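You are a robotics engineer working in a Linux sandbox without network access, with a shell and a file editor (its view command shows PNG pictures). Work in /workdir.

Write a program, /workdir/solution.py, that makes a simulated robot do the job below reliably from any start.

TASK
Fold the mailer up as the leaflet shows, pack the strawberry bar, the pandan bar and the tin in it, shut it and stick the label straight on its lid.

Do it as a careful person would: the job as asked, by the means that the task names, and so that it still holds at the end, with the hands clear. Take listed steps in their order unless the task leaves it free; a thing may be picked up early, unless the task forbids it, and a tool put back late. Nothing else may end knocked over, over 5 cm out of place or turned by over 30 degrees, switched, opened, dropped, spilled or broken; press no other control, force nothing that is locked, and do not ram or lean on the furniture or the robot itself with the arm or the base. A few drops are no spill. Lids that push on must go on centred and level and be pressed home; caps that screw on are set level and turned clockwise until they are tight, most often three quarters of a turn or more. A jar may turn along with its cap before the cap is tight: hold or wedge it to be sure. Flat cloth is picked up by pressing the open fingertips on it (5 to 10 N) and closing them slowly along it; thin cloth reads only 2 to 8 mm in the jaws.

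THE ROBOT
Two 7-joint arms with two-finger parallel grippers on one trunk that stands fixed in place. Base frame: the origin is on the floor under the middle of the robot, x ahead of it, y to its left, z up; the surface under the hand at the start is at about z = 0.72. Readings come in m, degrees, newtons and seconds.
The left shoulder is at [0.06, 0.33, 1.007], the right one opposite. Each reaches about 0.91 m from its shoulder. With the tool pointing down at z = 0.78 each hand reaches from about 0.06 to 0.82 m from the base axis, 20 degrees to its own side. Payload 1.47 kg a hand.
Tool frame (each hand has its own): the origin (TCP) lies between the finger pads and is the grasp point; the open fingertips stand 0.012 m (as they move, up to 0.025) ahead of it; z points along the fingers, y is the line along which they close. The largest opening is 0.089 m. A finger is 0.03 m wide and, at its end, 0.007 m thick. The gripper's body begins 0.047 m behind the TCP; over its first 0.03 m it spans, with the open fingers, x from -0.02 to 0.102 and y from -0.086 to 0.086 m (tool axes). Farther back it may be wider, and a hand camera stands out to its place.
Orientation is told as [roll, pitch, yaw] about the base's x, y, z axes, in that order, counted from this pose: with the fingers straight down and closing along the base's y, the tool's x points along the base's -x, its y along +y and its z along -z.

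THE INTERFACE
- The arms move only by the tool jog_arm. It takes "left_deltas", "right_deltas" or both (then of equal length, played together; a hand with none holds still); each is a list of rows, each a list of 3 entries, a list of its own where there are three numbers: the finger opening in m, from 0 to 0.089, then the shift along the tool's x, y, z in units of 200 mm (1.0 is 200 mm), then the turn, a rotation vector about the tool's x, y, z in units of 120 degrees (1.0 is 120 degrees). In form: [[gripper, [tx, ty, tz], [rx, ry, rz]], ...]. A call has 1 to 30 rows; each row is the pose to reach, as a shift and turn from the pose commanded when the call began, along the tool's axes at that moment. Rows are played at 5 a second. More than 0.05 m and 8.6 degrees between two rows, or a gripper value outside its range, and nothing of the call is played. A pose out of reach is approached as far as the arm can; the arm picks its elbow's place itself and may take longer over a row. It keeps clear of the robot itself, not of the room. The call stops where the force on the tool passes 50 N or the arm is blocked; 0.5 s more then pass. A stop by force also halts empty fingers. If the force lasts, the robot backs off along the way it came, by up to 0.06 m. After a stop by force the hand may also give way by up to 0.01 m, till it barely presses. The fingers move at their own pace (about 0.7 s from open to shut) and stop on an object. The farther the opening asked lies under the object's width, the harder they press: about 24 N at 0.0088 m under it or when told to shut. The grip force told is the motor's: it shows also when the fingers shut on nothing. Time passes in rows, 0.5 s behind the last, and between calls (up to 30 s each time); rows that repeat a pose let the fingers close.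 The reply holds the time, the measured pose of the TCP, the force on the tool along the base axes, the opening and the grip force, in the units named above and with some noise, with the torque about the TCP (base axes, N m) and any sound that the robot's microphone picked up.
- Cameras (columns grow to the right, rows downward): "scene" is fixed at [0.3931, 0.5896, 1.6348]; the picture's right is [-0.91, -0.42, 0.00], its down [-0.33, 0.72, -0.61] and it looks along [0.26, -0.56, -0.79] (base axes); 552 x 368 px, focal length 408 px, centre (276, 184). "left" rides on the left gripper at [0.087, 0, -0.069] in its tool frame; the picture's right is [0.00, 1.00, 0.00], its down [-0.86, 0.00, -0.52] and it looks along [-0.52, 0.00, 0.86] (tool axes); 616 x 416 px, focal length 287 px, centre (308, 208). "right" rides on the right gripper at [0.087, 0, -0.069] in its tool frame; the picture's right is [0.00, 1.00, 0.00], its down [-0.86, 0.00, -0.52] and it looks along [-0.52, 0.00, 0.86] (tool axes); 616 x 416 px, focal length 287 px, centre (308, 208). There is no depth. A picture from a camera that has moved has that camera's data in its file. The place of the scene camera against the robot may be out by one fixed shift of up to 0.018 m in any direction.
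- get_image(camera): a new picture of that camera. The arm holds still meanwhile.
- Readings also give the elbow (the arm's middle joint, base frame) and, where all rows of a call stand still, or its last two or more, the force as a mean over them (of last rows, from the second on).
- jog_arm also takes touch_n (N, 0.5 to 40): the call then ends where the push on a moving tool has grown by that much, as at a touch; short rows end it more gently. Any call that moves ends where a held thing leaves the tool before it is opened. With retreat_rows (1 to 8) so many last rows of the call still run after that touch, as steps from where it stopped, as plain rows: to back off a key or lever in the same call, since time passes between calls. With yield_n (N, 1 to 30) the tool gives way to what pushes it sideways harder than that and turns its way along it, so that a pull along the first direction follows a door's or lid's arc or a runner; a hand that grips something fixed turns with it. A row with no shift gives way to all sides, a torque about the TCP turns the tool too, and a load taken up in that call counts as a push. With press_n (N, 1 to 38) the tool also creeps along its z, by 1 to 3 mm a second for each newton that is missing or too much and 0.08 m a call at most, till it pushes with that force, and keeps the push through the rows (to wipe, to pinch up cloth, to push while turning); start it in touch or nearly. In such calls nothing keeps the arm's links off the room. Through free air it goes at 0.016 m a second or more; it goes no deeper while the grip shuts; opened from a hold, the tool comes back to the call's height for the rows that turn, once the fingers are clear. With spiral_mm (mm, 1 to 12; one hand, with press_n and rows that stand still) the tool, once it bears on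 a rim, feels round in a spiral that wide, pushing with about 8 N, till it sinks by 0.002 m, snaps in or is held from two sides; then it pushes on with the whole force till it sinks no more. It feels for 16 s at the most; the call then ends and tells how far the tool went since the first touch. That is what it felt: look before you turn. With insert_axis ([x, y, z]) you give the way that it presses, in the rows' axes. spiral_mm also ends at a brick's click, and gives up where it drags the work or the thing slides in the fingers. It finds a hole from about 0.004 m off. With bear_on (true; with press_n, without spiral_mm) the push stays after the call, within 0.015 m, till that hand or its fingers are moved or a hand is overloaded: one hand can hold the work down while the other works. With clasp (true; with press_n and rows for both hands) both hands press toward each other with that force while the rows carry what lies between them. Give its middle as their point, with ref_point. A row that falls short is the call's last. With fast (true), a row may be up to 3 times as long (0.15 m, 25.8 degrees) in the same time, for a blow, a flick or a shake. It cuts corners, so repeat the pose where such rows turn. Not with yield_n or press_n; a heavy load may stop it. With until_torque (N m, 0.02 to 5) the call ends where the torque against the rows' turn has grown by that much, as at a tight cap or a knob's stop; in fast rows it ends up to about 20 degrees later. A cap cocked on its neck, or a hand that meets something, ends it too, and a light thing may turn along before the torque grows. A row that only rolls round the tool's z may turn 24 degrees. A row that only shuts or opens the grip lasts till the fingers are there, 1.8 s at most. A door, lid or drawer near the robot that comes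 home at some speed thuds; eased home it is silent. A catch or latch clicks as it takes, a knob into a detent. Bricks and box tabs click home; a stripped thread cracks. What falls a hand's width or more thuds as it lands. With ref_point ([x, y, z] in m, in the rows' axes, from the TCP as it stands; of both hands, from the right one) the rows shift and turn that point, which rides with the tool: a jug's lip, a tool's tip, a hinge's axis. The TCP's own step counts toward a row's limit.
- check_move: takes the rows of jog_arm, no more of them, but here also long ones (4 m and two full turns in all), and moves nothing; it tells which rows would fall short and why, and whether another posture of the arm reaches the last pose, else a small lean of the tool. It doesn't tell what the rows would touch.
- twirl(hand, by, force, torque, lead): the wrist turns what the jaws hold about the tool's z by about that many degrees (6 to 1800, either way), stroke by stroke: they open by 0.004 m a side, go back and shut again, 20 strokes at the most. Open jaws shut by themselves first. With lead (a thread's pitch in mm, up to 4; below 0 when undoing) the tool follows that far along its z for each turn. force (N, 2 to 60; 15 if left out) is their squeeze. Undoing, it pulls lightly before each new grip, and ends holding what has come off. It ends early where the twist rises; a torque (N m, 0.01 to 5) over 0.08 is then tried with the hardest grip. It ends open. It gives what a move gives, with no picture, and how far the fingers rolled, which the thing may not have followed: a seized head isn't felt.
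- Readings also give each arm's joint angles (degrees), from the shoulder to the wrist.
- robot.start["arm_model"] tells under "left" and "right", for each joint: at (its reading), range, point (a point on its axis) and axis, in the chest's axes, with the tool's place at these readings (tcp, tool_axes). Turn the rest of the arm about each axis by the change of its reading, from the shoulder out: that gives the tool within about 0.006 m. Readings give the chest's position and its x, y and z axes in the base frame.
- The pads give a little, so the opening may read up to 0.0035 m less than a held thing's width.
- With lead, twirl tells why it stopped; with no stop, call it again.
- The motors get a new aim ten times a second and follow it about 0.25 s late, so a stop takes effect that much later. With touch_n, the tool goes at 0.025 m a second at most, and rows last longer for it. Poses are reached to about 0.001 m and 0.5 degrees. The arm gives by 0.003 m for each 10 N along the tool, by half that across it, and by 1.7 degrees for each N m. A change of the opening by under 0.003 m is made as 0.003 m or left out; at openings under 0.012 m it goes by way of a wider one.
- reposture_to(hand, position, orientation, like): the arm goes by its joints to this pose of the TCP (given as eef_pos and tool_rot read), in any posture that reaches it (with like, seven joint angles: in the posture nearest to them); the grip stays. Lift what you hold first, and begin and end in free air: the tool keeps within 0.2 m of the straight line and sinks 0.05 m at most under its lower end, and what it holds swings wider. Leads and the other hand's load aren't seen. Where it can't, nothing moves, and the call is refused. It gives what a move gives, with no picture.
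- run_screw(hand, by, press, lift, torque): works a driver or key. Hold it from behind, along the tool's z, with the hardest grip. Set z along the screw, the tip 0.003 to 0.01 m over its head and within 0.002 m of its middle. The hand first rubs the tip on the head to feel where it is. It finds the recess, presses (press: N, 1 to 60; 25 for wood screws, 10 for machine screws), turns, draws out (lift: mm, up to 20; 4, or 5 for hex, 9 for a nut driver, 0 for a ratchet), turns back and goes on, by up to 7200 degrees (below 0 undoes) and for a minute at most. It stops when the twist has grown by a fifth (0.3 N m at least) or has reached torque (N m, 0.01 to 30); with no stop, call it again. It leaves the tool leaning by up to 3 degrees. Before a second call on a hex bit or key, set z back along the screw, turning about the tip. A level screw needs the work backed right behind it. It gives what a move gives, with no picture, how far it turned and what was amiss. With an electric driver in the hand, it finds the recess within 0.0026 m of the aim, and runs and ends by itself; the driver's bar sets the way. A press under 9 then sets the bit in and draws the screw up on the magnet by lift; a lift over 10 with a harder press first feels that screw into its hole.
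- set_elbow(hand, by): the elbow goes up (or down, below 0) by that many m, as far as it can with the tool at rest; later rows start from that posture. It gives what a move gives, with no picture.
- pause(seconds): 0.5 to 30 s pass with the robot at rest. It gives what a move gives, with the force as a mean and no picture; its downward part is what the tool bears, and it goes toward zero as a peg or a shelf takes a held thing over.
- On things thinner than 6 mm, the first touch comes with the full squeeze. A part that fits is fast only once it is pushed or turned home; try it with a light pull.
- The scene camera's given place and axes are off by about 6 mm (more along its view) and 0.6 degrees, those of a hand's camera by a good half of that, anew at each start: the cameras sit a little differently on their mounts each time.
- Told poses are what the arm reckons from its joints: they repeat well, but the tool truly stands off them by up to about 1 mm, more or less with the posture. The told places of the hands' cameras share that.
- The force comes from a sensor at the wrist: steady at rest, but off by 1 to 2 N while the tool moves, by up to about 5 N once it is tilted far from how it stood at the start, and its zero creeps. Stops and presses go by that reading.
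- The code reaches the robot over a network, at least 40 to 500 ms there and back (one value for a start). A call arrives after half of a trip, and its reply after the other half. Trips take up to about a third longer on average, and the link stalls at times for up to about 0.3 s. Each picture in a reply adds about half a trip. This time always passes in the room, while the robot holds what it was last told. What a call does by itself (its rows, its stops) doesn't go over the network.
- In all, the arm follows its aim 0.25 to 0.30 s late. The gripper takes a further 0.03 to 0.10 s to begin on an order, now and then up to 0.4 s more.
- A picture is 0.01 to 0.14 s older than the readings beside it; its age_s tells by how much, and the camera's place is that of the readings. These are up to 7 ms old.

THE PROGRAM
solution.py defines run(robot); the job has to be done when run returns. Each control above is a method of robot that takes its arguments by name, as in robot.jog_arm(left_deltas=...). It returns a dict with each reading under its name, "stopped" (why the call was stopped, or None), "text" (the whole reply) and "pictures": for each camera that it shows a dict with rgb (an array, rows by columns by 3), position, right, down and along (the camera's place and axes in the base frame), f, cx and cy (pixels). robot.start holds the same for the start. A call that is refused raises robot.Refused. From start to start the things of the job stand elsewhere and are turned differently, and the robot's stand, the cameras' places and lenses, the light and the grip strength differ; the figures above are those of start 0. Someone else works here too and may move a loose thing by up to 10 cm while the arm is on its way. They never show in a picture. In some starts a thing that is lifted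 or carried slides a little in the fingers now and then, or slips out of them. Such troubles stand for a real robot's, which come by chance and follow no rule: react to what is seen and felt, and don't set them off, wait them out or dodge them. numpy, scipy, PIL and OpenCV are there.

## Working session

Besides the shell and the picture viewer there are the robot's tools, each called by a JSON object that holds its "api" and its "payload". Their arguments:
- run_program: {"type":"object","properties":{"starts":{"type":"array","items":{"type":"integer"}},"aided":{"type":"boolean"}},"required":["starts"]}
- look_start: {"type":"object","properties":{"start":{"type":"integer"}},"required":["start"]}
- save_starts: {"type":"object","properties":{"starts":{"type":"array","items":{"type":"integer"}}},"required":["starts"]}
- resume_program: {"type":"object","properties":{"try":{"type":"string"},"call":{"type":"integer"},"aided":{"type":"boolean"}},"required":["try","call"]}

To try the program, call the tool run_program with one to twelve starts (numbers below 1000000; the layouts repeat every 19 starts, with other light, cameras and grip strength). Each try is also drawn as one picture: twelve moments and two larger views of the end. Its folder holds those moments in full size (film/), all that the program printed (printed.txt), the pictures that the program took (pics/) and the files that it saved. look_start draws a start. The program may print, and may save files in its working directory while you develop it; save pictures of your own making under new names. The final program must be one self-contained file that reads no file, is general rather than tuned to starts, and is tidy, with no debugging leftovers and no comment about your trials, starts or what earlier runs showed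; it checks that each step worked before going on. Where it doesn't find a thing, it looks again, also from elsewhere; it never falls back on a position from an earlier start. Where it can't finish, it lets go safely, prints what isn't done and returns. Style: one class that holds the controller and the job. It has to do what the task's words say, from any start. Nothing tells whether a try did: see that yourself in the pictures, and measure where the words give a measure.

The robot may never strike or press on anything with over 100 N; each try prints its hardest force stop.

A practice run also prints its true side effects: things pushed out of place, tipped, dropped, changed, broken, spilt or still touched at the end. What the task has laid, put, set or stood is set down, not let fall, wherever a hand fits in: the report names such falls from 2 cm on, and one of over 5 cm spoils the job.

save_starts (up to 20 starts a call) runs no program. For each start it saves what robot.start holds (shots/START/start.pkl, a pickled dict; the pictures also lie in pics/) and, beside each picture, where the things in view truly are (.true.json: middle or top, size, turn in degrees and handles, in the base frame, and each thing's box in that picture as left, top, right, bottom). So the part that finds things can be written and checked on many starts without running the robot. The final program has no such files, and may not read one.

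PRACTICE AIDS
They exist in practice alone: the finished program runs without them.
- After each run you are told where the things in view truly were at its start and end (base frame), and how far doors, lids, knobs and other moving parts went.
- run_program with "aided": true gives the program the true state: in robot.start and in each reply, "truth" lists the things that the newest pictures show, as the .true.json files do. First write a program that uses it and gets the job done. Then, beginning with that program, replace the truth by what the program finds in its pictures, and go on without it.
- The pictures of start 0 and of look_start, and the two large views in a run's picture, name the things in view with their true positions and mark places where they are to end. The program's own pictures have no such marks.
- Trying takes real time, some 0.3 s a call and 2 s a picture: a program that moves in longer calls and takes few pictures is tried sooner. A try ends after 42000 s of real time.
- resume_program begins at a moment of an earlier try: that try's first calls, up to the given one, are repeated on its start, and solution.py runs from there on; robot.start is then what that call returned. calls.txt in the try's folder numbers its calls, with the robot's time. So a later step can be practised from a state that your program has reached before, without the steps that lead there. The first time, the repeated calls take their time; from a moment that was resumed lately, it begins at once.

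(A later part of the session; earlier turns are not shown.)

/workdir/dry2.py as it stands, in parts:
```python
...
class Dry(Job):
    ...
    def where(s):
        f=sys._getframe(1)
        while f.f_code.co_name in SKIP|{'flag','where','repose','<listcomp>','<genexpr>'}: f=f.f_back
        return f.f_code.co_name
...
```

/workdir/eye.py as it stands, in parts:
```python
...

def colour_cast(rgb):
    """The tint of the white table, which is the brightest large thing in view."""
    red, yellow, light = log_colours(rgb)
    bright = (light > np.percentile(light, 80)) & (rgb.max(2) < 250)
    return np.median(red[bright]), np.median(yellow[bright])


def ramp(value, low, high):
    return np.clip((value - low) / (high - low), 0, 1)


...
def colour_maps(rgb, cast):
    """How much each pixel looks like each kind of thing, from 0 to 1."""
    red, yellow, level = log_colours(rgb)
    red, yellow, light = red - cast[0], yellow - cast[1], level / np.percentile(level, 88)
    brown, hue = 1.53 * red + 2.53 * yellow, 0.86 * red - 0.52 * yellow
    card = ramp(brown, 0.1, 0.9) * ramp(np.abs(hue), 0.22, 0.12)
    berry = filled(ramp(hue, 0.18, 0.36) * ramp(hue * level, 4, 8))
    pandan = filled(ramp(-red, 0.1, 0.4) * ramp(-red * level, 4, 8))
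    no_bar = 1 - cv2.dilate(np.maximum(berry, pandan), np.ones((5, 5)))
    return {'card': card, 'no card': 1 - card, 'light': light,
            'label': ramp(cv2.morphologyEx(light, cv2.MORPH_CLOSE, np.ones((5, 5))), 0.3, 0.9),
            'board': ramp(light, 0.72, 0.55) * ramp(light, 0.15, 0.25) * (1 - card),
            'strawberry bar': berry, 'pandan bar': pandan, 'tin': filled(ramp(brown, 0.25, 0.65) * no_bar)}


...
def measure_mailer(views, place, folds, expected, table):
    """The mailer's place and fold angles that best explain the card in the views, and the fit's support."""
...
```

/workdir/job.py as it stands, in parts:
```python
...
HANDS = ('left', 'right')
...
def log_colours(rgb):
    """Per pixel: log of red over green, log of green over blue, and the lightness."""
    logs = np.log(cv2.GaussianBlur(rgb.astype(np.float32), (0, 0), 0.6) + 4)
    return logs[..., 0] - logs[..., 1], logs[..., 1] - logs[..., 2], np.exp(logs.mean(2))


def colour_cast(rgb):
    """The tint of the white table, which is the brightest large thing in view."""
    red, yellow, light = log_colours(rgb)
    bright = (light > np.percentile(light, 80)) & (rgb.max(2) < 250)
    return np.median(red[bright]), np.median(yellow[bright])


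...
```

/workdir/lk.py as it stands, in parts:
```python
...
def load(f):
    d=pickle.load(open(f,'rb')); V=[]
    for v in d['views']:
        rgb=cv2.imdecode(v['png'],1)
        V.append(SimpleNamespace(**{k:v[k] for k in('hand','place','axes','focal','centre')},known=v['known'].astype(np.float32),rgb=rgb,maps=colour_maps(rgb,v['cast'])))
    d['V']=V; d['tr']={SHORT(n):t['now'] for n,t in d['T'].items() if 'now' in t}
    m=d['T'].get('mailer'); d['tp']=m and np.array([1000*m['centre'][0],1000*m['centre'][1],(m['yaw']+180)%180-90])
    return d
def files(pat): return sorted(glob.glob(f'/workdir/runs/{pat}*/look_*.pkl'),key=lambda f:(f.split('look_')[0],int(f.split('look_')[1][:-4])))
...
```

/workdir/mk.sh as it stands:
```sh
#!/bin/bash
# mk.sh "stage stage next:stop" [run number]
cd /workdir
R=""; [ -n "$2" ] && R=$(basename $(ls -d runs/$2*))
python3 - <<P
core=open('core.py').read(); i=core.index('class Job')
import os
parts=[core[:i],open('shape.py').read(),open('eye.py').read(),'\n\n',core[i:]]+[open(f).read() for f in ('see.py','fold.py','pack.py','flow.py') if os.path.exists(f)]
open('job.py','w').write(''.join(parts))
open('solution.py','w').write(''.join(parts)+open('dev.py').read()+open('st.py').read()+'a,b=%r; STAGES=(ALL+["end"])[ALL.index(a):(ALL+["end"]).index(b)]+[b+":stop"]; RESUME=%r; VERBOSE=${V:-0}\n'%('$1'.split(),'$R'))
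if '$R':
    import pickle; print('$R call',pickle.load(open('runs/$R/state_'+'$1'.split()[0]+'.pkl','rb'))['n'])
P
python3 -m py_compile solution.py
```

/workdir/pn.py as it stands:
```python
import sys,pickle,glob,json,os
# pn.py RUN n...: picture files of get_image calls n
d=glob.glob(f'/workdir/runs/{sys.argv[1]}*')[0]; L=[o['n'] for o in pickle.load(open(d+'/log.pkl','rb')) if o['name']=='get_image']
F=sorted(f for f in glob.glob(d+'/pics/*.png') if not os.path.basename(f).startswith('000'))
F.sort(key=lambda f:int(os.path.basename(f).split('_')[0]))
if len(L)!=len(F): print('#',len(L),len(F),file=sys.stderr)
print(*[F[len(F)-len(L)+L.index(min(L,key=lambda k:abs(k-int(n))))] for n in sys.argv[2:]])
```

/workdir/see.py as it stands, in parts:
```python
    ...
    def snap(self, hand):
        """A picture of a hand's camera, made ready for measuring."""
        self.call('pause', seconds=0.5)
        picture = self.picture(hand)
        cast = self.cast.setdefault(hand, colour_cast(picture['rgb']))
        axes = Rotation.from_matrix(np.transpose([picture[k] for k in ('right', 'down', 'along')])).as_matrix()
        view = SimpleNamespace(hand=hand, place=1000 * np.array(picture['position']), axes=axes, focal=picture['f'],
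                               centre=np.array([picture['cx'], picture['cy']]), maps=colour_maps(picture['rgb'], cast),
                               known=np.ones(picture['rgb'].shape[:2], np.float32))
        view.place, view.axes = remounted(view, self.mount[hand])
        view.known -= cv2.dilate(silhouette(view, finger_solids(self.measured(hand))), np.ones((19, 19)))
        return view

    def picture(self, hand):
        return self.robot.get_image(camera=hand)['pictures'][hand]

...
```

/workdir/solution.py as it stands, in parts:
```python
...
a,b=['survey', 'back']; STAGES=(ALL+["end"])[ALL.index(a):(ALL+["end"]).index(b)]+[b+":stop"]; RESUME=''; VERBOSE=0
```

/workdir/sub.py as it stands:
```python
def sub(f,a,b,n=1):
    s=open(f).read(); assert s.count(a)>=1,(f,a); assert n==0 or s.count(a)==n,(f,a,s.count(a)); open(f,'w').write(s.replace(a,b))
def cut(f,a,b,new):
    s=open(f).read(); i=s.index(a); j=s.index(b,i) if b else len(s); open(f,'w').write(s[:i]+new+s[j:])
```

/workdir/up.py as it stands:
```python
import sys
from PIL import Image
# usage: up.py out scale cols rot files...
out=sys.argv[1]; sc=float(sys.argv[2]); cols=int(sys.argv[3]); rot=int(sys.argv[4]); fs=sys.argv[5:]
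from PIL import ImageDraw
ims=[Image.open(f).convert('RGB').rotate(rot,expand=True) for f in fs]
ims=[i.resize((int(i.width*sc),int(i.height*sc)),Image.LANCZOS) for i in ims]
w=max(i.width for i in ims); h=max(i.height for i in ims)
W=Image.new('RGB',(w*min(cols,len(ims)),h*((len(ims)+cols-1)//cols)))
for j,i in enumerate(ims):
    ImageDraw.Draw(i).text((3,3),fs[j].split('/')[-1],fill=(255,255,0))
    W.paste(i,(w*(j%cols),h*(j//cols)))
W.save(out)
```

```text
truly, at the start (base frame, m): mailer middle [0.388, 0.1, 0.721], turned -88.0 degrees; strawberry bar middle [0.686, -0.116, 0.735], turned 180.0 degrees; mailer inside top [0.392, 0.1, 0.723], turned -88.0 degrees; pandan bar middle [0.688, -0.19, 0.735], turned -177.0 degrees; tin middle [0.579, -0.154, 0.738], turned -178.0 degrees; label middle [0.562, 0.351, 0.795], turned -107.0 degrees; mailer right inner wall middle [0.395, -0.112, 0.721], turned to 0.0 degrees (shut 90.0, open 0.0); mailer right wall top middle [0.394, -0.072, 0.721], turned to 0.0 degrees (shut 90.0, open 0.0); mailer right back ear middle [0.484, -0.012, 0.721], turned to 0.0 degrees (shut 90.0, open 0.0); mailer right outer wall middle [0.392, -0.031, 0.721], turned to -0.0 degrees (shut 90.0, open 0.0); sample board middle [0.647, -0.147, 0.723], turned -178.0 degrees; mailer right lid wing middle [0.577, -0.004, 0.721], turned to 0.0 degrees (shut 90.0, open 0.0); mailer left outer wall middle [0.385, 0.231, 0.721], turned to -0.0 degrees (shut 90.0, open 0.0); near empty carton flap middle [0.779, -0.085, 1.004], turned to 212.0 degrees (shut 0.0, open 190.0); mailer left wall top middle [0.383, 0.272, 0.721], turned to 0.0 degrees (shut 90.0, open 0.0); mailer left back ear middle [0.478, 0.218, 0.721], turned to 0.0 degrees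 (shut 90.0, open 0.0)
truly, at the end (base frame, m): mailer middle [0.388, 0.1, 0.721], turned -88.0 degrees; strawberry bar middle [0.686, -0.116, 0.735], turned 180.0 degrees; mailer inside top [0.392, 0.1, 0.723], turned -88.0 degrees; label middle [0.562, 0.351, 0.795], turned -107.0 degrees; mailer left inner wall middle [0.382, 0.312, 0.721], turned to 0.0 degrees (shut 90.0, open 0.0); mailer left wall top middle [0.383, 0.272, 0.721], turned to 0.0 degrees (shut 90.0, open 0.0); mailer left outer wall middle [0.385, 0.231, 0.721], turned to -0.0 degrees (shut 90.0, open 0.0); label feeder middle [0.597, 0.34, 0.757], turned -107.0 degrees; barcode reader clear key middle [0.316, 0.638, 0.763], slid to -0.0 (shut 0.0, open 0.002); mailer left back ear middle [0.478, 0.218, 0.721], turned to 0.0 degrees (shut 90.0, open 0.0); mailer left front ear middle [0.293, 0.213, 0.721], turned to -0.0 degrees (shut 90.0, open 0.0); barcode reader power key middle [0.33, 0.662, 0.763], slid to -0.0 (shut 0.0, open 0.002); barcode reader middle [0.34, 0.64, 0.742], turned -30.0 degrees; mailer left lid wing middle [0.571, 0.216, 0.721], turned to 0.0 degrees (shut 90.0, open 0.0); mailer right inner wall middle [0.395, -0.112, 0.721], turned to 0.0 degrees (shut 90.0, open 0.0)
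truly, parts that move: mailer right inner wall turns from 90 (shut) to 0 (open) degrees: 0 at the start, 0 to 0 on the way, 0 at the end; mailer right wall top turns from 90 (shut) to 0 (open) degrees: 0 at the start, 0 to 0 on the way, 0 at the end; mailer right back ear turns from 90 (shut) to 0 (open) degrees: 0 at the start, 0 to 0 on the way, 0 at the end; mailer right outer wall turns from 90 (shut) to 0 (open) degrees: -0 at the start, -0 to -0 on the way, -0 at the end; mailer right lid wing turns from 90 (shut) to 0 (open) degrees: 0 at the start, 0 to 0 on the way, 0 at the end; mailer left outer wall turns from 90 (shut) to 0 (open) degrees: -0 at the start, -0 to -0 on the way, -0 at the end; near empty carton flap turns from 0 (shut) to 190 (open) degrees: 212 at the start, 212 to 212 on the way, 212 at the end; mailer left wall top turns from 90 (shut) to 0 (open) degrees: 0 at the start, 0 to 0 on the way, 0 at the end

start 108: the program ran to its end; ended at 88 s after 46 calls; force stops 0; side effects: none; picture: runs/076_start108/film.png
truly, at the start (base frame, m): mailer middle [0.346, 0.15, 0.721], turned -83.0 degrees; strawberry bar middle [0.537, -0.072, 0.735], turned -93.0 degrees; mailer inside top [0.35, 0.15, 0.723], turned -83.0 degrees; pandan bar middle [0.611, -0.073, 0.735], turned -90.0 degrees; tin middle [0.57, -0.181, 0.738], turned -91.0 degrees; label middle [0.537, 0.44, 0.795], turned -77.0 degrees; mailer left lid wing middle [0.518, 0.281, 0.721], turned to 0.0 degrees (shut 90.0, open 0.0); label feeder middle [0.573, 0.448, 0.757], turned -77.0 degrees; mailer right inner wall middle [0.371, -0.061, 0.721], turned to 0.0 degrees (shut 90.0, open 0.0); mailer right wall top middle [0.366, -0.021, 0.721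], turned to 0.0 degrees (shut 90.0, open 0.0); mailer left back ear middle [0.425, 0.275, 0.721], turned to 0.0 degrees (shut 90.0, open 0.0); mailer lid middle [0.531, 0.172, 0.721], turned to -0.0 degrees (shut 90.0, open 0.0); mailer right back ear middle [0.452, 0.046, 0.721], turned to 0.0 degrees (shut 90.0, open 0.0); sample board middle [0.566, -0.113, 0.723], turned -91.0 degrees; mailer tuck flap middle [0.619, 0.182, 0.721], turned to -0.0 degrees (shut 90.0, open 0.0); mailer right outer wall middle [0.362, 0.02, 0.721], turned to -0.0 degrees (shut 90.0, open 0.0)
truly, at the end (base frame, m): mailer middle [0.346, 0.15, 0.721], turned -83.0 degrees; strawberry bar middle [0.537, -0.072, 0.735], turned -93.0 degrees; mailer inside top [0.35, 0.15, 0.723], turned -83.0 degrees; pandan bar middle [0.611, -0.073, 0.735], turned -90.0 degrees; tin middle [0.57, -0.181, 0.738], turned -91.0 degrees; label middle [0.537, 0.44, 0.795], turned -77.0 degrees; mailer left inner wall middle [0.321, 0.36, 0.721], turned to 0.0 degrees (shut 90.0, open 0.0); mailer left wall top middle [0.326, 0.32, 0.721], turned to 0.0 degrees (shut 90.0, open 0.0); mailer left outer wall middle [0.331, 0.28, 0.721], turned to -0.0 degrees (shut 90.0, open 0.0); mailer left back ear middle [0.425, 0.275, 0.721], turned to 0.0 degrees (shut 90.0, open 0.0); label feeder middle [0.573, 0.448, 0.757], turned -77.0 degrees; mailer left lid wing middle [0.518, 0.281, 0.721], turned to 0.0 degrees (shut 90.0, open 0.0); mailer left front ear middle [0.241, 0.253, 0.721], turned to -0.0 degrees (shut 90.0, open 0.0); barcode reader clear key middle [0.316, 0.688, 0.763], slid to -0.0 (shut 0.0, open 0.002); mailer back wall middle [0.44, 0.161, 0.721], turned to -0.0 degrees (shut 90.0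, open 0.0); barcode reader middle [0.34, 0.69, 0.742], turned -30.0 degrees
truly, parts that move: mailer left lid wing turns from 90 (shut) to 0 (open) degrees: 0 at the start, 0 to 0 on the way, 0 at the end; mailer right inner wall turns from 90 (shut) to 0 (open) degrees: 0 at the start, 0 to 0 on the way, 0 at the end; mailer right wall top turns from 90 (shut) to 0 (open) degrees: 0 at the start, 0 to 0 on the way, 0 at the end; mailer left back ear turns from 90 (shut) to 0 (open) degrees: 0 at the start, 0 to 0 on the way, 0 at the end; mailer lid turns from 90 (shut) to 0 (open) degrees: -0 at the start, -0 to -0 on the way, -0 at the end; mailer right back ear turns from 90 (shut) to 0 (open) degrees: 0 at the start, 0 to 0 on the way, 0 at the end; mailer tuck flap turns from 90 (shut) to 0 (open) degrees: -0 at the start, -0 to -0 on the way, -0 at the end; mailer right outer wall turns from 90 (shut) to 0 (open) degrees: -0 at the start, -0 to -0 on the way, -0 at the end

start 109: the program ran to its end; ended at 82 s after 46 calls; force stops 0; side effects: none; picture: runs/076_start109/film.png
truly, at the start (base frame, m): mailer middle [0.524, 0.162, 0.721], turned -120.0 degrees; strawberry bar middle [0.676, -0.134, 0.735], turned -85.0 degrees; mailer inside top [0.527, 0.16, 0.723], turned -120.0 degrees; pandan bar middle [0.749, -0.125, 0.735], turned -82.0 degrees; tin middle [0.724, -0.237, 0.738], turned -83.0 degrees; label middle [0.733, 0.386, 0.795], turned -89.0 degrees; mailer front wall middle [0.443, 0.209, 0.721], turned to 0.0 degrees (shut 90.0, open 0.0); mailer left front ear middle [0.501, 0.308, 0.721], turned to -0.0 degrees (shut 90.0, open 0.0); mailer left outer wall middle [0.589, 0.275, 0.721], turned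 to -0.0 degrees (shut 90.0, open 0.0); mailer left wall top middle [0.61, 0.311, 0.721], turned to 0.0 degrees (shut 90.0, open 0.0); mailer right front ear middle [0.386, 0.109, 0.721], turned to -0.0 degrees (shut 90.0, open 0.0); mailer back wall middle [0.605, 0.115, 0.721], turned to -0.0 degrees (shut 90.0, open 0.0); mailer left back ear middle [0.662, 0.215, 0.721], turned to 0.0 degrees (shut 90.0, open 0.0); mailer right outer wall middle [0.458, 0.048, 0.721], turned to -0.0 degrees (shut 90.0, open 0.0); mailer left inner wall middle [0.63, 0.345, 0.721], turned to 0.0 degrees (shut 90.0, open 0.0); mailer right wall top middle [0.438, 0.013, 0.721], turned to 0.0 degrees (shut 90.0, open 0.0)
truly, at the end (base frame, m): mailer middle [0.524, 0.162, 0.721], turned -120.0 degrees; strawberry bar middle [0.676, -0.134, 0.735], turned -85.0 degrees; mailer inside top [0.527, 0.16, 0.723], turned -120.0 degrees; pandan bar middle [0.749, -0.125, 0.735], turned -82.0 degrees; tin middle [0.724, -0.237, 0.738], turned -83.0 degrees; label middle [0.733, 0.386, 0.795], turned -89.0 degrees; mailer left front ear middle [0.501, 0.308, 0.721], turned to -0.0 degrees (shut 90.0, open 0.0); mailer front wall middle [0.443, 0.209, 0.721], turned to 0.0 degrees (shut 90.0, open 0.0); mailer left outer wall middle [0.589, 0.275, 0.721], turned to -0.0 degrees (shut 90.0, open 0.0); mailer left wall top middle [0.61, 0.311, 0.721], turned to 0.0 degrees (shut 90.0, open 0.0); barcode reader clear key middle [0.466, 0.688, 0.763], slid to -0.0 (shut 0.0, open 0.002); mailer left inner wall middle [0.63, 0.345, 0.721], turned to 0.0 degrees (shut 90.0, open 0.0); barcode reader middle [0.49, 0.69, 0.742], turned -30.0 degrees; mailer right front ear middle [0.386, 0.109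, 0.721], turned to -0.0 degrees (shut 90.0, open 0.0)
truly, parts that move: mailer front wall turns from 90 (shut) to 0 (open) degrees: 0 at the start, 0 to 0 on the way, 0 at the end; mailer left front ear turns from 90 (shut) to 0 (open) degrees: -0 at the start, -0 to -0 on the way, -0 at the end; mailer left outer wall turns from 90 (shut) to 0 (open) degrees: -0 at the start, -0 to -0 on the way, -0 at the end; mailer left wall top turns from 90 (shut) to 0 (open) degrees: 0 at the start, 0 to 0 on the way, 0 at the end; mailer right front ear turns from 90 (shut) to 0 (open) degrees: -0 at the start, -0 to -0 on the way, -0 at the end; mailer back wall turns from 90 (shut) to 0 (open) degrees: -0 at the start, -0 to -0 on the way, -0 at the end; mailer left back ear turns from 90 (shut) to 0 (open) degrees: 0 at the start, 0 to 0 on the way, 0 at the end; mailer right outer wall turns from 90 (shut) to 0 (open) degrees: -0 at the start, -0 to -0 on the way, -0 at the end
```

```bash
cd /workdir && for d in runs/076_*; do echo $(basename $d) $(grep -h "survey 0\|edge \| label \[" $d/trace.txt | sed 's/^[0-9]* //; s/survey \([0-9.]* [0-9.]*\).*/s \1/' ); done; ls runs/076_start91/pics | grep png | tr '\n' ' '; python3 up.py v/a.png 0.62 3 0 $(ls runs/076_start91/pics/*.png | sed -n '1,4p;9,10p')
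```

```text
076_start100 s 0.89 0.97 edge 231 board [ 647. -144. 0.] 0.76 label [562.1 350.9 -17.3] 0.72 0.56 err [ 0.1 -0.1 -0.3]
076_start108 s 0.91 0.95 edge 234 board [ 566. -115. 90.] 0.72 label [536.5 439. 13.4] 0.73 0.64 err [-0.5 -1. 0.4]
076_start109 s 0.91 0.93 edge 384 board [ 709. -172. 95.] 0.76 label [733.8 386.2 1.6] 0.73 0.78 err [0.8 0.2 0.6]
076_start59 s 0.88 0.94 edge 332 board [ 682. -196. 95.] 0.74 label [653.3 405.5 -22.8] 0.72 0.63 err [1.3 0.5 0.2]
076_start86 s 0.92 0.96 edge 334 board [ 659. -185. 80.] 0.74 label [673.6 364.5 22.4] 0.74 0.79 err [-0.4 0.5 0.4]
076_start88 s 0.88 0.94 edge 283 board [ 600. -203. 75.] 0.74 label [636.2 363.7 24.2] 0.70 0.78 err [-0.8 -1.3 0.2]
076_start91
076_start93 s 0.87 0.90 edge 331 board [ 645. -338. 105.] 0.77 label [638.9 348.4 -3.8] 0.70 0.76 err [-0.1 -0.6 -0.8]
076_start94 s 0.89 0.91 edge 283 board [ 574. -287. 85.] 0.77 label [628.2 374. -15.1] 0.74 0.68 err [ 0.2 -0. -0.1]
076_start95 s 0.91 0.91 edge 384 board [ 678. -270. 60.] 0.71 label [714.6 309.8 11.7] 0.71 0.88 err [ 1.6 -0.2 0.7]
076_start96 s 0.90 0.96 edge 231 board [ 566. -335. 80.] 0.76 label [543.5 244. -3.1] 0.76 0.73 err [-0.5 -1. -0.1]
076_start98 s 0.91 0.95 edge 231 board [ 568. -329. 175.] 0.78 label [532.1 310.7 -11.4] 0.72 0.67 err [ 0.1 -0.3 -0.4]
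000_left.png 000_right.png 000_scene.png 010_left.png 014_left.png 017_left.png 021_left.png 024_left.png 030_left.png 036_right.png 041_left.png 045_left.png 048_left.png 052_left.png 055_left.png 061_left.png 066_right.png 071_left.png 074_left.png 078_left.png 082_left.png 085_left.png 090_left.png 095_right.png 
```

View /workdir/v/a.png

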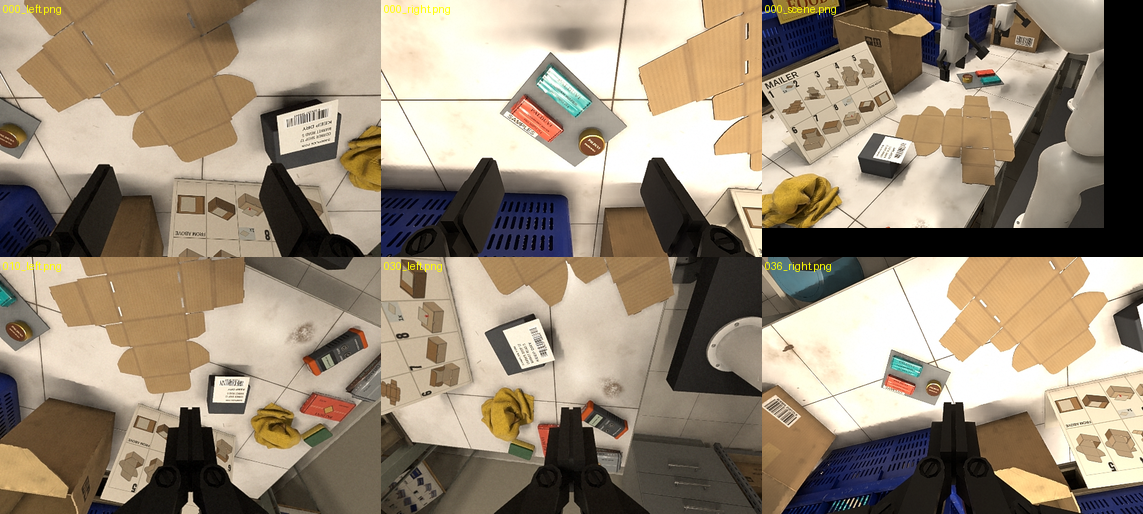

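{"api": "save_starts", "payload": {"starts": [200,201,202,203,204,205,206,207,208,209,210,211,212,213,214,215,216,217,218,91]}}

```text
shots/200: start.pkl, pics/000_scene.true.json, pics/000_right.true.json, pics/000_left.true.json
shots/201: start.pkl, pics/000_scene.true.json, pics/000_right.true.json, pics/000_left.true.json
shots/202: start.pkl, pics/000_scene.true.json, pics/000_right.true.json, pics/000_left.true.json
shots/203: start.pkl, pics/000_scene.true.json, pics/000_right.true.json, pics/000_left.true.json
shots/204: start.pkl, pics/000_scene.true.json, pics/000_right.true.json, pics/000_left.true.json
shots/205: start.pkl, pics/000_scene.true.json, pics/000_right.true.json, pics/000_left.true.json
shots/206: start.pkl, pics/000_scene.true.json, pics/000_right.true.json, pics/000_left.true.json
shots/207: start.pkl, pics/000_scene.true.json, pics/000_right.true.json, pics/000_left.true.json
shots/208: start.pkl, pics/000_scene.true.json, pics/000_right.true.json, pics/000_left.true.json
shots/209: start.pkl, pics/000_scene.true.json, pics/000_right.true.json, pics/000_left.true.json
shots/210: start.pkl, pics/000_scene.true.json, pics/000_right.true.json, pics/000_left.true.json
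shots/211: start.pkl, pics/000_scene.true.json, pics/000_right.true.json, pics/000_left.true.json
shots/212: start.pkl, pics/000_scene.true.json, pics/000_right.true.json, pics/000_left.true.json
shots/213: start.pkl, pics/000_scene.true.json, pics/000_right.true.json, pics/000_left.true.json
shots/214: start.pkl, pics/000_scene.true.json, pics/000_right.true.json, pics/000_left.true.json
shots/215: start.pkl, pics/000_scene.true.json, pics/000_right.true.json, pics/000_left.true.json
shots/216: start.pkl, pics/000_scene.true.json, pics/000_right.true.json, pics/000_left.true.json
shots/217: start.pkl, pics/000_scene.true.json, pics/000_right.true.json, pics/000_left.true.json
shots/218: start.pkl, pics/000_scene.true.json, pics/000_right.true.json, pics/000_left.true.json
shots/91: start.pkl, pics/000_scene.true.json, pics/000_right.true.json, pics/000_left.true.json
```

{"api": "save_starts", "payload": {"starts": [219,220,221,222,223,224,225,226,227,228,229,230,231,232,233,234,235,236,237,238]}}

```text
shots/219: start.pkl, pics/000_scene.true.json, pics/000_right.true.json, pics/000_left.true.json
shots/220: start.pkl, pics/000_scene.true.json, pics/000_right.true.json, pics/000_left.true.json
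shots/221: start.pkl, pics/000_scene.true.json, pics/000_right.true.json, pics/000_left.true.json
shots/222: start.pkl, pics/000_scene.true.json, pics/000_right.true.json, pics/000_left.true.json
shots/223: start.pkl, pics/000_scene.true.json, pics/000_right.true.json, pics/000_left.true.json
shots/224: start.pkl, pics/000_scene.true.json, pics/000_right.true.json, pics/000_left.true.json
shots/225: start.pkl, pics/000_scene.true.json, pics/000_right.true.json, pics/000_left.true.json
shots/226: start.pkl, pics/000_scene.true.json, pics/000_right.true.json, pics/000_left.true.json
shots/227: start.pkl, pics/000_scene.true.json, pics/000_right.true.json, pics/000_left.true.json
shots/228: start.pkl, pics/000_scene.true.json, pics/000_right.true.json, pics/000_left.true.json
shots/229: start.pkl, pics/000_scene.true.json, pics/000_right.true.json, pics/000_left.true.json
shots/230: start.pkl, pics/000_scene.true.json, pics/000_right.true.json, pics/000_left.true.json
shots/231: start.pkl, pics/000_scene.true.json, pics/000_right.true.json, pics/000_left.true.json
shots/232: start.pkl, pics/000_scene.true.json, pics/000_right.true.json, pics/000_left.true.json
shots/233: start.pkl, pics/000_scene.true.json, pics/000_right.true.json, pics/000_left.true.json
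shots/234: start.pkl, pics/000_scene.true.json, pics/000_right.true.json, pics/000_left.true.json
shots/235: start.pkl, pics/000_scene.true.json, pics/000_right.true.json, pics/000_left.true.json
shots/236: start.pkl, pics/000_scene.true.json, pics/000_right.true.json, pics/000_left.true.json
shots/237: start.pkl, pics/000_scene.true.json, pics/000_right.true.json, pics/000_left.true.json
shots/238: start.pkl, pics/000_scene.true.json, pics/000_right.true.json, pics/000_left.true.json
```

{"api": "save_starts", "payload": {"starts": [239,240,241,242,243,244,245,246,247,248,249,250,251,252,253,254,255,256,257,258]}}

```text
shots/239: start.pkl, pics/000_scene.true.json, pics/000_right.true.json, pics/000_left.true.json
shots/240: start.pkl, pics/000_scene.true.json, pics/000_right.true.json, pics/000_left.true.json
shots/241: start.pkl, pics/000_scene.true.json, pics/000_right.true.json, pics/000_left.true.json
shots/242: start.pkl, pics/000_scene.true.json, pics/000_right.true.json, pics/000_left.true.json
shots/243: start.pkl, pics/000_scene.true.json, pics/000_right.true.json, pics/000_left.true.json
shots/244: start.pkl, pics/000_scene.true.json, pics/000_right.true.json, pics/000_left.true.json
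shots/245: start.pkl, pics/000_scene.true.json, pics/000_right.true.json, pics/000_left.true.json
shots/246: start.pkl, pics/000_scene.true.json, pics/000_right.true.json, pics/000_left.true.json
shots/247: start.pkl, pics/000_scene.true.json, pics/000_right.true.json, pics/000_left.true.json
shots/248: start.pkl, pics/000_scene.true.json, pics/000_right.true.json, pics/000_left.true.json
shots/249: start.pkl, pics/000_scene.true.json, pics/000_right.true.json, pics/000_left.true.json
shots/250: start.pkl, pics/000_scene.true.json, pics/000_right.true.json, pics/000_left.true.json
shots/251: start.pkl, pics/000_scene.true.json, pics/000_right.true.json, pics/000_left.true.json
shots/252: start.pkl, pics/000_scene.true.json, pics/000_right.true.json, pics/000_left.true.json
shots/253: start.pkl, pics/000_scene.true.json, pics/000_right.true.json, pics/000_left.true.json
shots/254: start.pkl, pics/000_scene.true.json, pics/000_right.true.json, pics/000_left.true.json
shots/255: start.pkl, pics/000_scene.true.json, pics/000_right.true.json, pics/000_left.true.json
shots/256: start.pkl, pics/000_scene.true.json, pics/000_right.true.json, pics/000_left.true.json
shots/257: start.pkl, pics/000_scene.true.json, pics/000_right.true.json, pics/000_left.true.json
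shots/258: start.pkl, pics/000_scene.true.json, pics/000_right.true.json, pics/000_left.true.json
```

```bash
cd /workdir && cat > t39.py <<'E'
exec(open('lk.py').read())
import os
R=[]
for s in sorted(map(int,os.listdir('shots'))):
    st=pickle.load(open(f'shots/{s}/start.pkl','rb'))
    for h in HANDS:
        rgb=st['pictures'][h]['rgb']; red,yel,lev=log_colours(rgb)
        b=lev>np.percentile(lev,80)-1e-3
        R.append((np.percentile(lev,88),s,h,np.median(rgb[b],0),(rgb.max(2)>=250).mean(),(rgb.min(2)>=250).mean(),np.std((rgb.astype(float)-cv2.GaussianBlur(rgb,(0,0),1))[lev<40]),cv2.Laplacian(lev,cv2.CV_32F).std()/np.percentile(lev,88)))
R.sort(key=lambda r:r[0]); pickle.dump(R,open('v/R.pkl','wb'))
print(len(R))
for r in R[:7]+R[-22:]: print(f'{r[0]:.0f} {r[1]}{r[2][0]} {r[3].astype(int)} clip {r[4]:.2f} {r[5]:.2f} n{r[6]:.1f} s{r[7]:.3f}')
print(np.percentile([r[0] for r in R],[10,25,50,75,90]))
c=np.array([np.log(r[3][:2]/r[3][1:]) for r in R if r[4]<.05]); print(np.percentile(c,[0,5,50,95,100],0).round(3)*100)
E
python3 t39.py
```

```text
158
128 258l [130 126 120] clip 0.00 0.00 n3.2 s0.051
136 201l [135 135 132] clip 0.00 0.00 n3.4 s0.061
139 236l [145 140 129] clip 0.00 0.00 n3.9 s0.077
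140 225l [150 142 130] clip 0.00 0.00 n6.1 s0.116
142 227r [139 141 139] clip 0.00 0.00 n2.8 s0.042
148 16r [149 147 144] clip 0.00 0.00 n2.5 s0.054
152 0l [154 149 152] clip 0.00 0.00 n2.9 s0.044
215 234l [216 214 207] clip 0.01 0.00 n2.9 s0.042
215 218r [223 214 204] clip 0.02 0.01 n4.1 s0.056
217 253r [232 221 201] clip 0.03 0.01 n4.1 s0.060
217 246r [225 217 211] clip 0.03 0.02 n3.4 s0.043
218 242l [221 217 210] clip 0.01 0.00 n2.4 s0.032
218 202r [222 221 208] clip 0.01 0.01 n4.7 s0.065
219 201r [217 218 219] clip 0.01 0.01 n2.9 s0.034
220 203r [236 222 200] clip 0.01 0.00 n5.6 s0.072
222 220l [226 221 212] clip 0.02 0.01 n6.3 s0.096
222 3r [238 219 204] clip 0.04 0.01 n3.3 s0.046
223 244r [230 221 215] clip 0.04 0.02 n5.5 s0.087
224 254l [225 224 217] clip 0.02 0.01 n2.7 s0.032
224 207r [227 222 217] clip 0.02 0.01 n3.3 s0.045
224 17r [226 224 222] clip 0.03 0.02 n3.6 s0.046
226 239r [222 227 225] clip 0.01 0.00 n3.5 s0.047
229 247l [230 229 222] clip 0.01 0.00 n3.7 s0.045
229 241l [221 229 232] clip 0.02 0.01 n6.7 s0.097
230 255l [249 231 209] clip 0.09 0.00 n3.9 s0.057
248 219r [244 245 249] clip 0.10 0.06 n6.0 s0.078
249 220r [250 248 244] clip 0.10 0.06 n3.7 s0.038
256 91r [255 255 250] clip 0.43 0.11 n5.4 s0.067
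259 232l [255 255 255] clip 0.33 0.29 n2.7 s0.030
[161.6 172.3 186.7 202.  218.4]
[[-19.4  -8.2]
 [ -1.5  -2. ]
 [  2.6   3. ]
 [  8.6   9.6]
 [ 14.   11.6]]
```

```bash
cd /workdir && cat > t40.py <<'E'
exec(open('lk.py').read())
R=pickle.load(open('v/R.pkl','rb'))
c=[(np.log(r[3][0]/r[3][1]),r[1],r[2]) for r in R if r[4]<.05]; c.sort(); print(c[:3],c[-2:])
rows=[]
for s,h in [(232,'left'),(91,'right'),(220,'right'),(219,'right'),(258,'left'),(225,'left'),c[0][1:],c[-1][1:]]:
    rgb=pickle.load(open(f'shots/{s}/start.pkl','rb'))['pictures'][h]['rgb'].copy(); cv2.putText(rgb,f'{s}{h[0]}',(5,25),0,.9,(255,0,255),2); rows.append(rgb)
cv2.imwrite('v/a.png',cv2.resize(np.vstack([np.hstack(rows[:4]),np.hstack(rows[4:])]),None,fx=.62,fy=.62,interpolation=cv2.INTER_AREA)[...,::-1])
E
python3 t40.py
```

```text
[(np.float64(-0.1938159362196898), 10, 'right'), (np.float64(-0.0355593020364868), 241, 'left'), (np.float64(-0.030213778596496595), 252, 'right')] [(np.float64(0.1295340521919023), 18, 'left'), (np.float64(0.1395518804061056), 11, 'left')]
```

View /workdir/v/a.png

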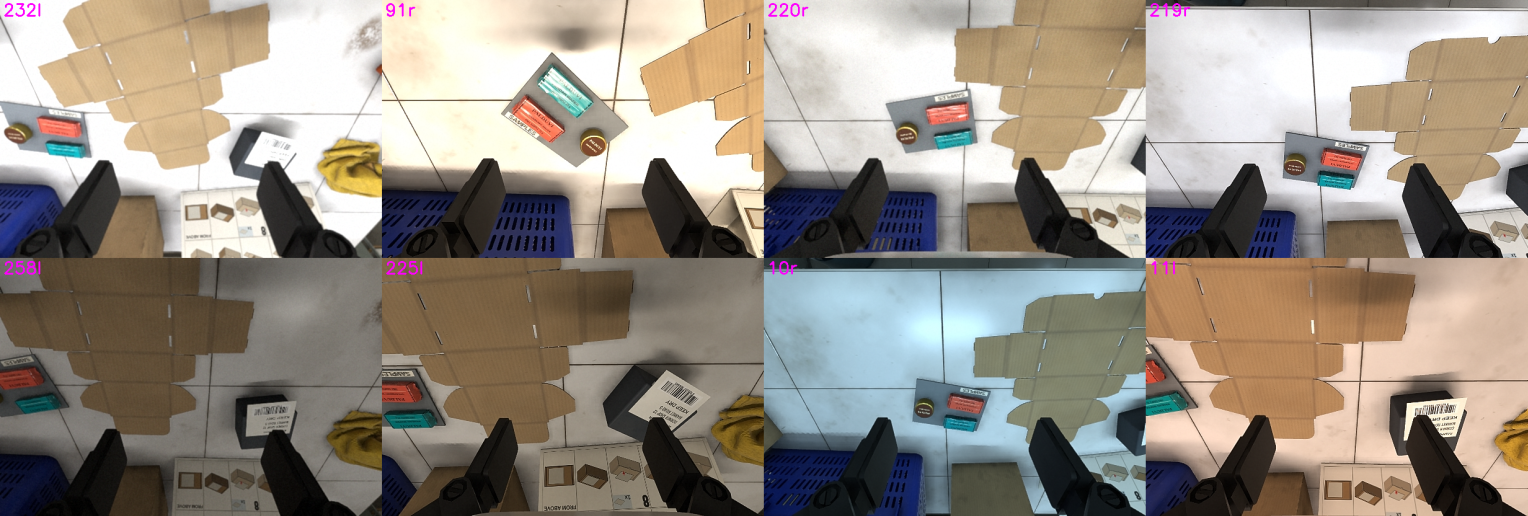

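```bash
cd /workdir && cat > t41.py <<'E'
exec(open('lk.py').read())
def new_cast(rgb):
    red, yellow, light = log_colours(cv2.blur(rgb, (5, 5)))
    bright = (light > 0.6 * np.percentile(light, 88)) & (cv2.dilate(rgb.max(2), np.ones((3, 3))) < 252)
    table = bright & (red + yellow < np.percentile((red + yellow)[bright], 10) + 0.12)
    table &= light > np.median(light[table])
    return np.median(red[table]), np.median(yellow[table])
F=[]
for d in sorted(glob.glob('runs/07*')):
    for h in HANDS:
        f=[f for f in sorted(glob.glob(d+f'/pics/0*_{h}.png')) if '000' not in f]
        if f: F.append(f[0])
for top in (0,270,300,340,380):
    E=[]
    for f in F:
        rgb=cv2.imread(f)[...,::-1].copy()
        if 'start91' in f and 'right' in f:
            if not top: print(np.array(new_cast(rgb))*100)
            continue
        o=np.array(colour_cast(rgb)); g=top/np.percentile(log_colours(rgb)[2],88) if top else 1
        E.append(100*(np.array(new_cast((rgb*float(g)).clip(0,255).astype(np.uint8)))-o))
    print(top,len(E),np.percentile(E,[0,10,50,90,100],0).T.round(1).tolist())
E
python3 t41.py
```

```text
[ 8.9 11.9]
0 59 [[-0.1, -0.0, 0.0, 0.1, 0.1], [-0.2, -0.0, 0.0, 0.1, 0.2]]
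270 59 [[0.3, 0.6, 0.9, 1.2, 1.4], [0.5, 0.8, 1.4, 2.4, 2.7]]
300 59 [[0.3, 0.6, 1.0, 1.4, 2.0], [0.2, 1.0, 1.7, 3.0, 3.9]]
340 59 [[-38.5, 0.5, 1.0, 1.5, 1.9], [-16.7, 0.2, 1.5, 3.5, 4.7]]
380 59 [[-39.8, -37.7, 0.1, 1.3, 2.1], [-17.9, -16.8, -1.3, 3.3, 8.4]]
```

```bash
cd /workdir && python3 - <<'E'
from sub import *
cut('eye.py',"def colour_cast(","def ramp(",'''def colour_cast(rgb):
    """The tint of the white table: the least brown of what is bright, pale and not overexposed."""
    red, yellow, light = log_colours(cv2.blur(rgb, (5, 5)))
    pale = (light > 0.5 * np.percentile(light, 88)) & (red > -0.27) & (cv2.dilate(rgb.max(2), np.ones((3, 3))) < 252)
    table = pale & (red + yellow < np.percentile((red + yellow)[pale], 20) + 0.12)
    table &= light >= np.median(light[table])
    return np.median(red[table]), np.median(yellow[table])


''')
sub('eye.py',"""    brown, hue =""","""    red = np.where(rgb[..., 0] > 248, np.maximum(red, 0.6 * yellow), red)
    brown, hue =""")
sub('see.py',"""        cast = self.cast.setdefault(hand, colour_cast(picture['rgb']))
""","""        if hand not in self.cast:
            self.cast[hand] = colour_cast(picture['rgb'])
""")
sub('see.py',"""centre=np.array([picture['cx'], picture['cy']]), maps=colour_maps(picture['rgb'], cast),
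                               known=np.ones(picture['rgb'].shape[:2], np.float32))""","""centre=np.array([picture['cx'], picture['cy']]), known=np.ones(picture['rgb'].shape[:2], np.float32),
                               maps=colour_maps(picture['rgb'], self.cast[hand]))""")
s=open('t41.py').read()
i=s.index('def new_cast'); j=s.index('F=[]')
s=s[:i]+'''new_cast=colour_cast
def colour_cast(rgb):
    red, yellow, light = log_colours(rgb)
    bright = (light > np.percentile(light, 80)) & (rgb.max(2) < 250)
    return np.median(red[bright]), np.median(yellow[bright])
'''+s[j:]
open('t41.py','w').write(s)
E
./mk.sh "survey end"; python3 t41.py
cat > t42.py <<'E'
exec(open('lk.py').read())
F=files('075_start8[025]')[::3]
for top,tint in((0,(1,1,1)),(310,(1,1,1)),(300,(1.09,1,.9)),(110,(1,1,1))):
    E=[]
    for f in F:
        d=load(f); raw=pickle.load(open(f,'rb'))['views']
        for v,r in zip(d['V'],raw):
            g=top/np.percentile(log_colours(v.rgb)[2],88) if top else 1
            rgb=(v.rgb*np.array(tint)*float(g)).clip(0,255).astype(np.uint8)
            v.maps=colour_maps(rgb,np.float32(np.array(r['cast'])+np.log([tint[0],1/tint[2]])+(top>250)*np.array([.01,.018])))
        p,fo,s=measure_mailer(d['V'],d['place']+[5,-5,1],d['folds'],d['expected'] or {},720)
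        E.append([s,*np.abs(p-d['place']),max([abs(fo[k]-d['folds'][k]) for k in d['expected'] or {}]+[0])])
    print(top,tint,len(E),'min/med supp',np.percentile(E,[0,50],0)[:,0].round(2).tolist(),'max',np.max(E,0)[1:])
E
OMP_NUM_THREADS=1 python3 t42.py
```

```text
[ 9.2 12.2]
0 59 [[-0.0, 0.0, 0.1, 0.1, 0.3], [-0.1, 0.0, 0.1, 0.2, 0.3]]
270 59 [[0.4, 0.6, 0.9, 1.3, 1.6], [0.6, 0.9, 1.7, 2.6, 3.6]]
300 59 [[0.3, 0.7, 1.0, 1.4, 2.0], [0.1, 1.1, 1.9, 3.0, 3.8]]
340 59 [[0.2, 0.7, 1.2, 1.7, 2.4], [0.0, 1.1, 2.1, 3.9, 5.4]]
380 59 [[-0.0, 0.7, 1.4, 2.1, 2.4], [-0.1, 0.7, 2.7, 8.2, 8.8]]
0 (1, 1, 1) 18 min/med supp [0.85, 0.93] max [1.1 0.2 0.1 0.9]
310 (1, 1, 1) 18 min/med supp [0.85, 0.93] max [1.3 0.2 0.2 1.3]
300 (1.09, 1, 0.9) 18 min/med supp [0.84, 0.93] max [1.4 0.2 0.2 1.5]
110 (1, 1, 1) 18 min/med supp [0.85, 0.94] max [1.2 0.2 0.1 1.1]
```

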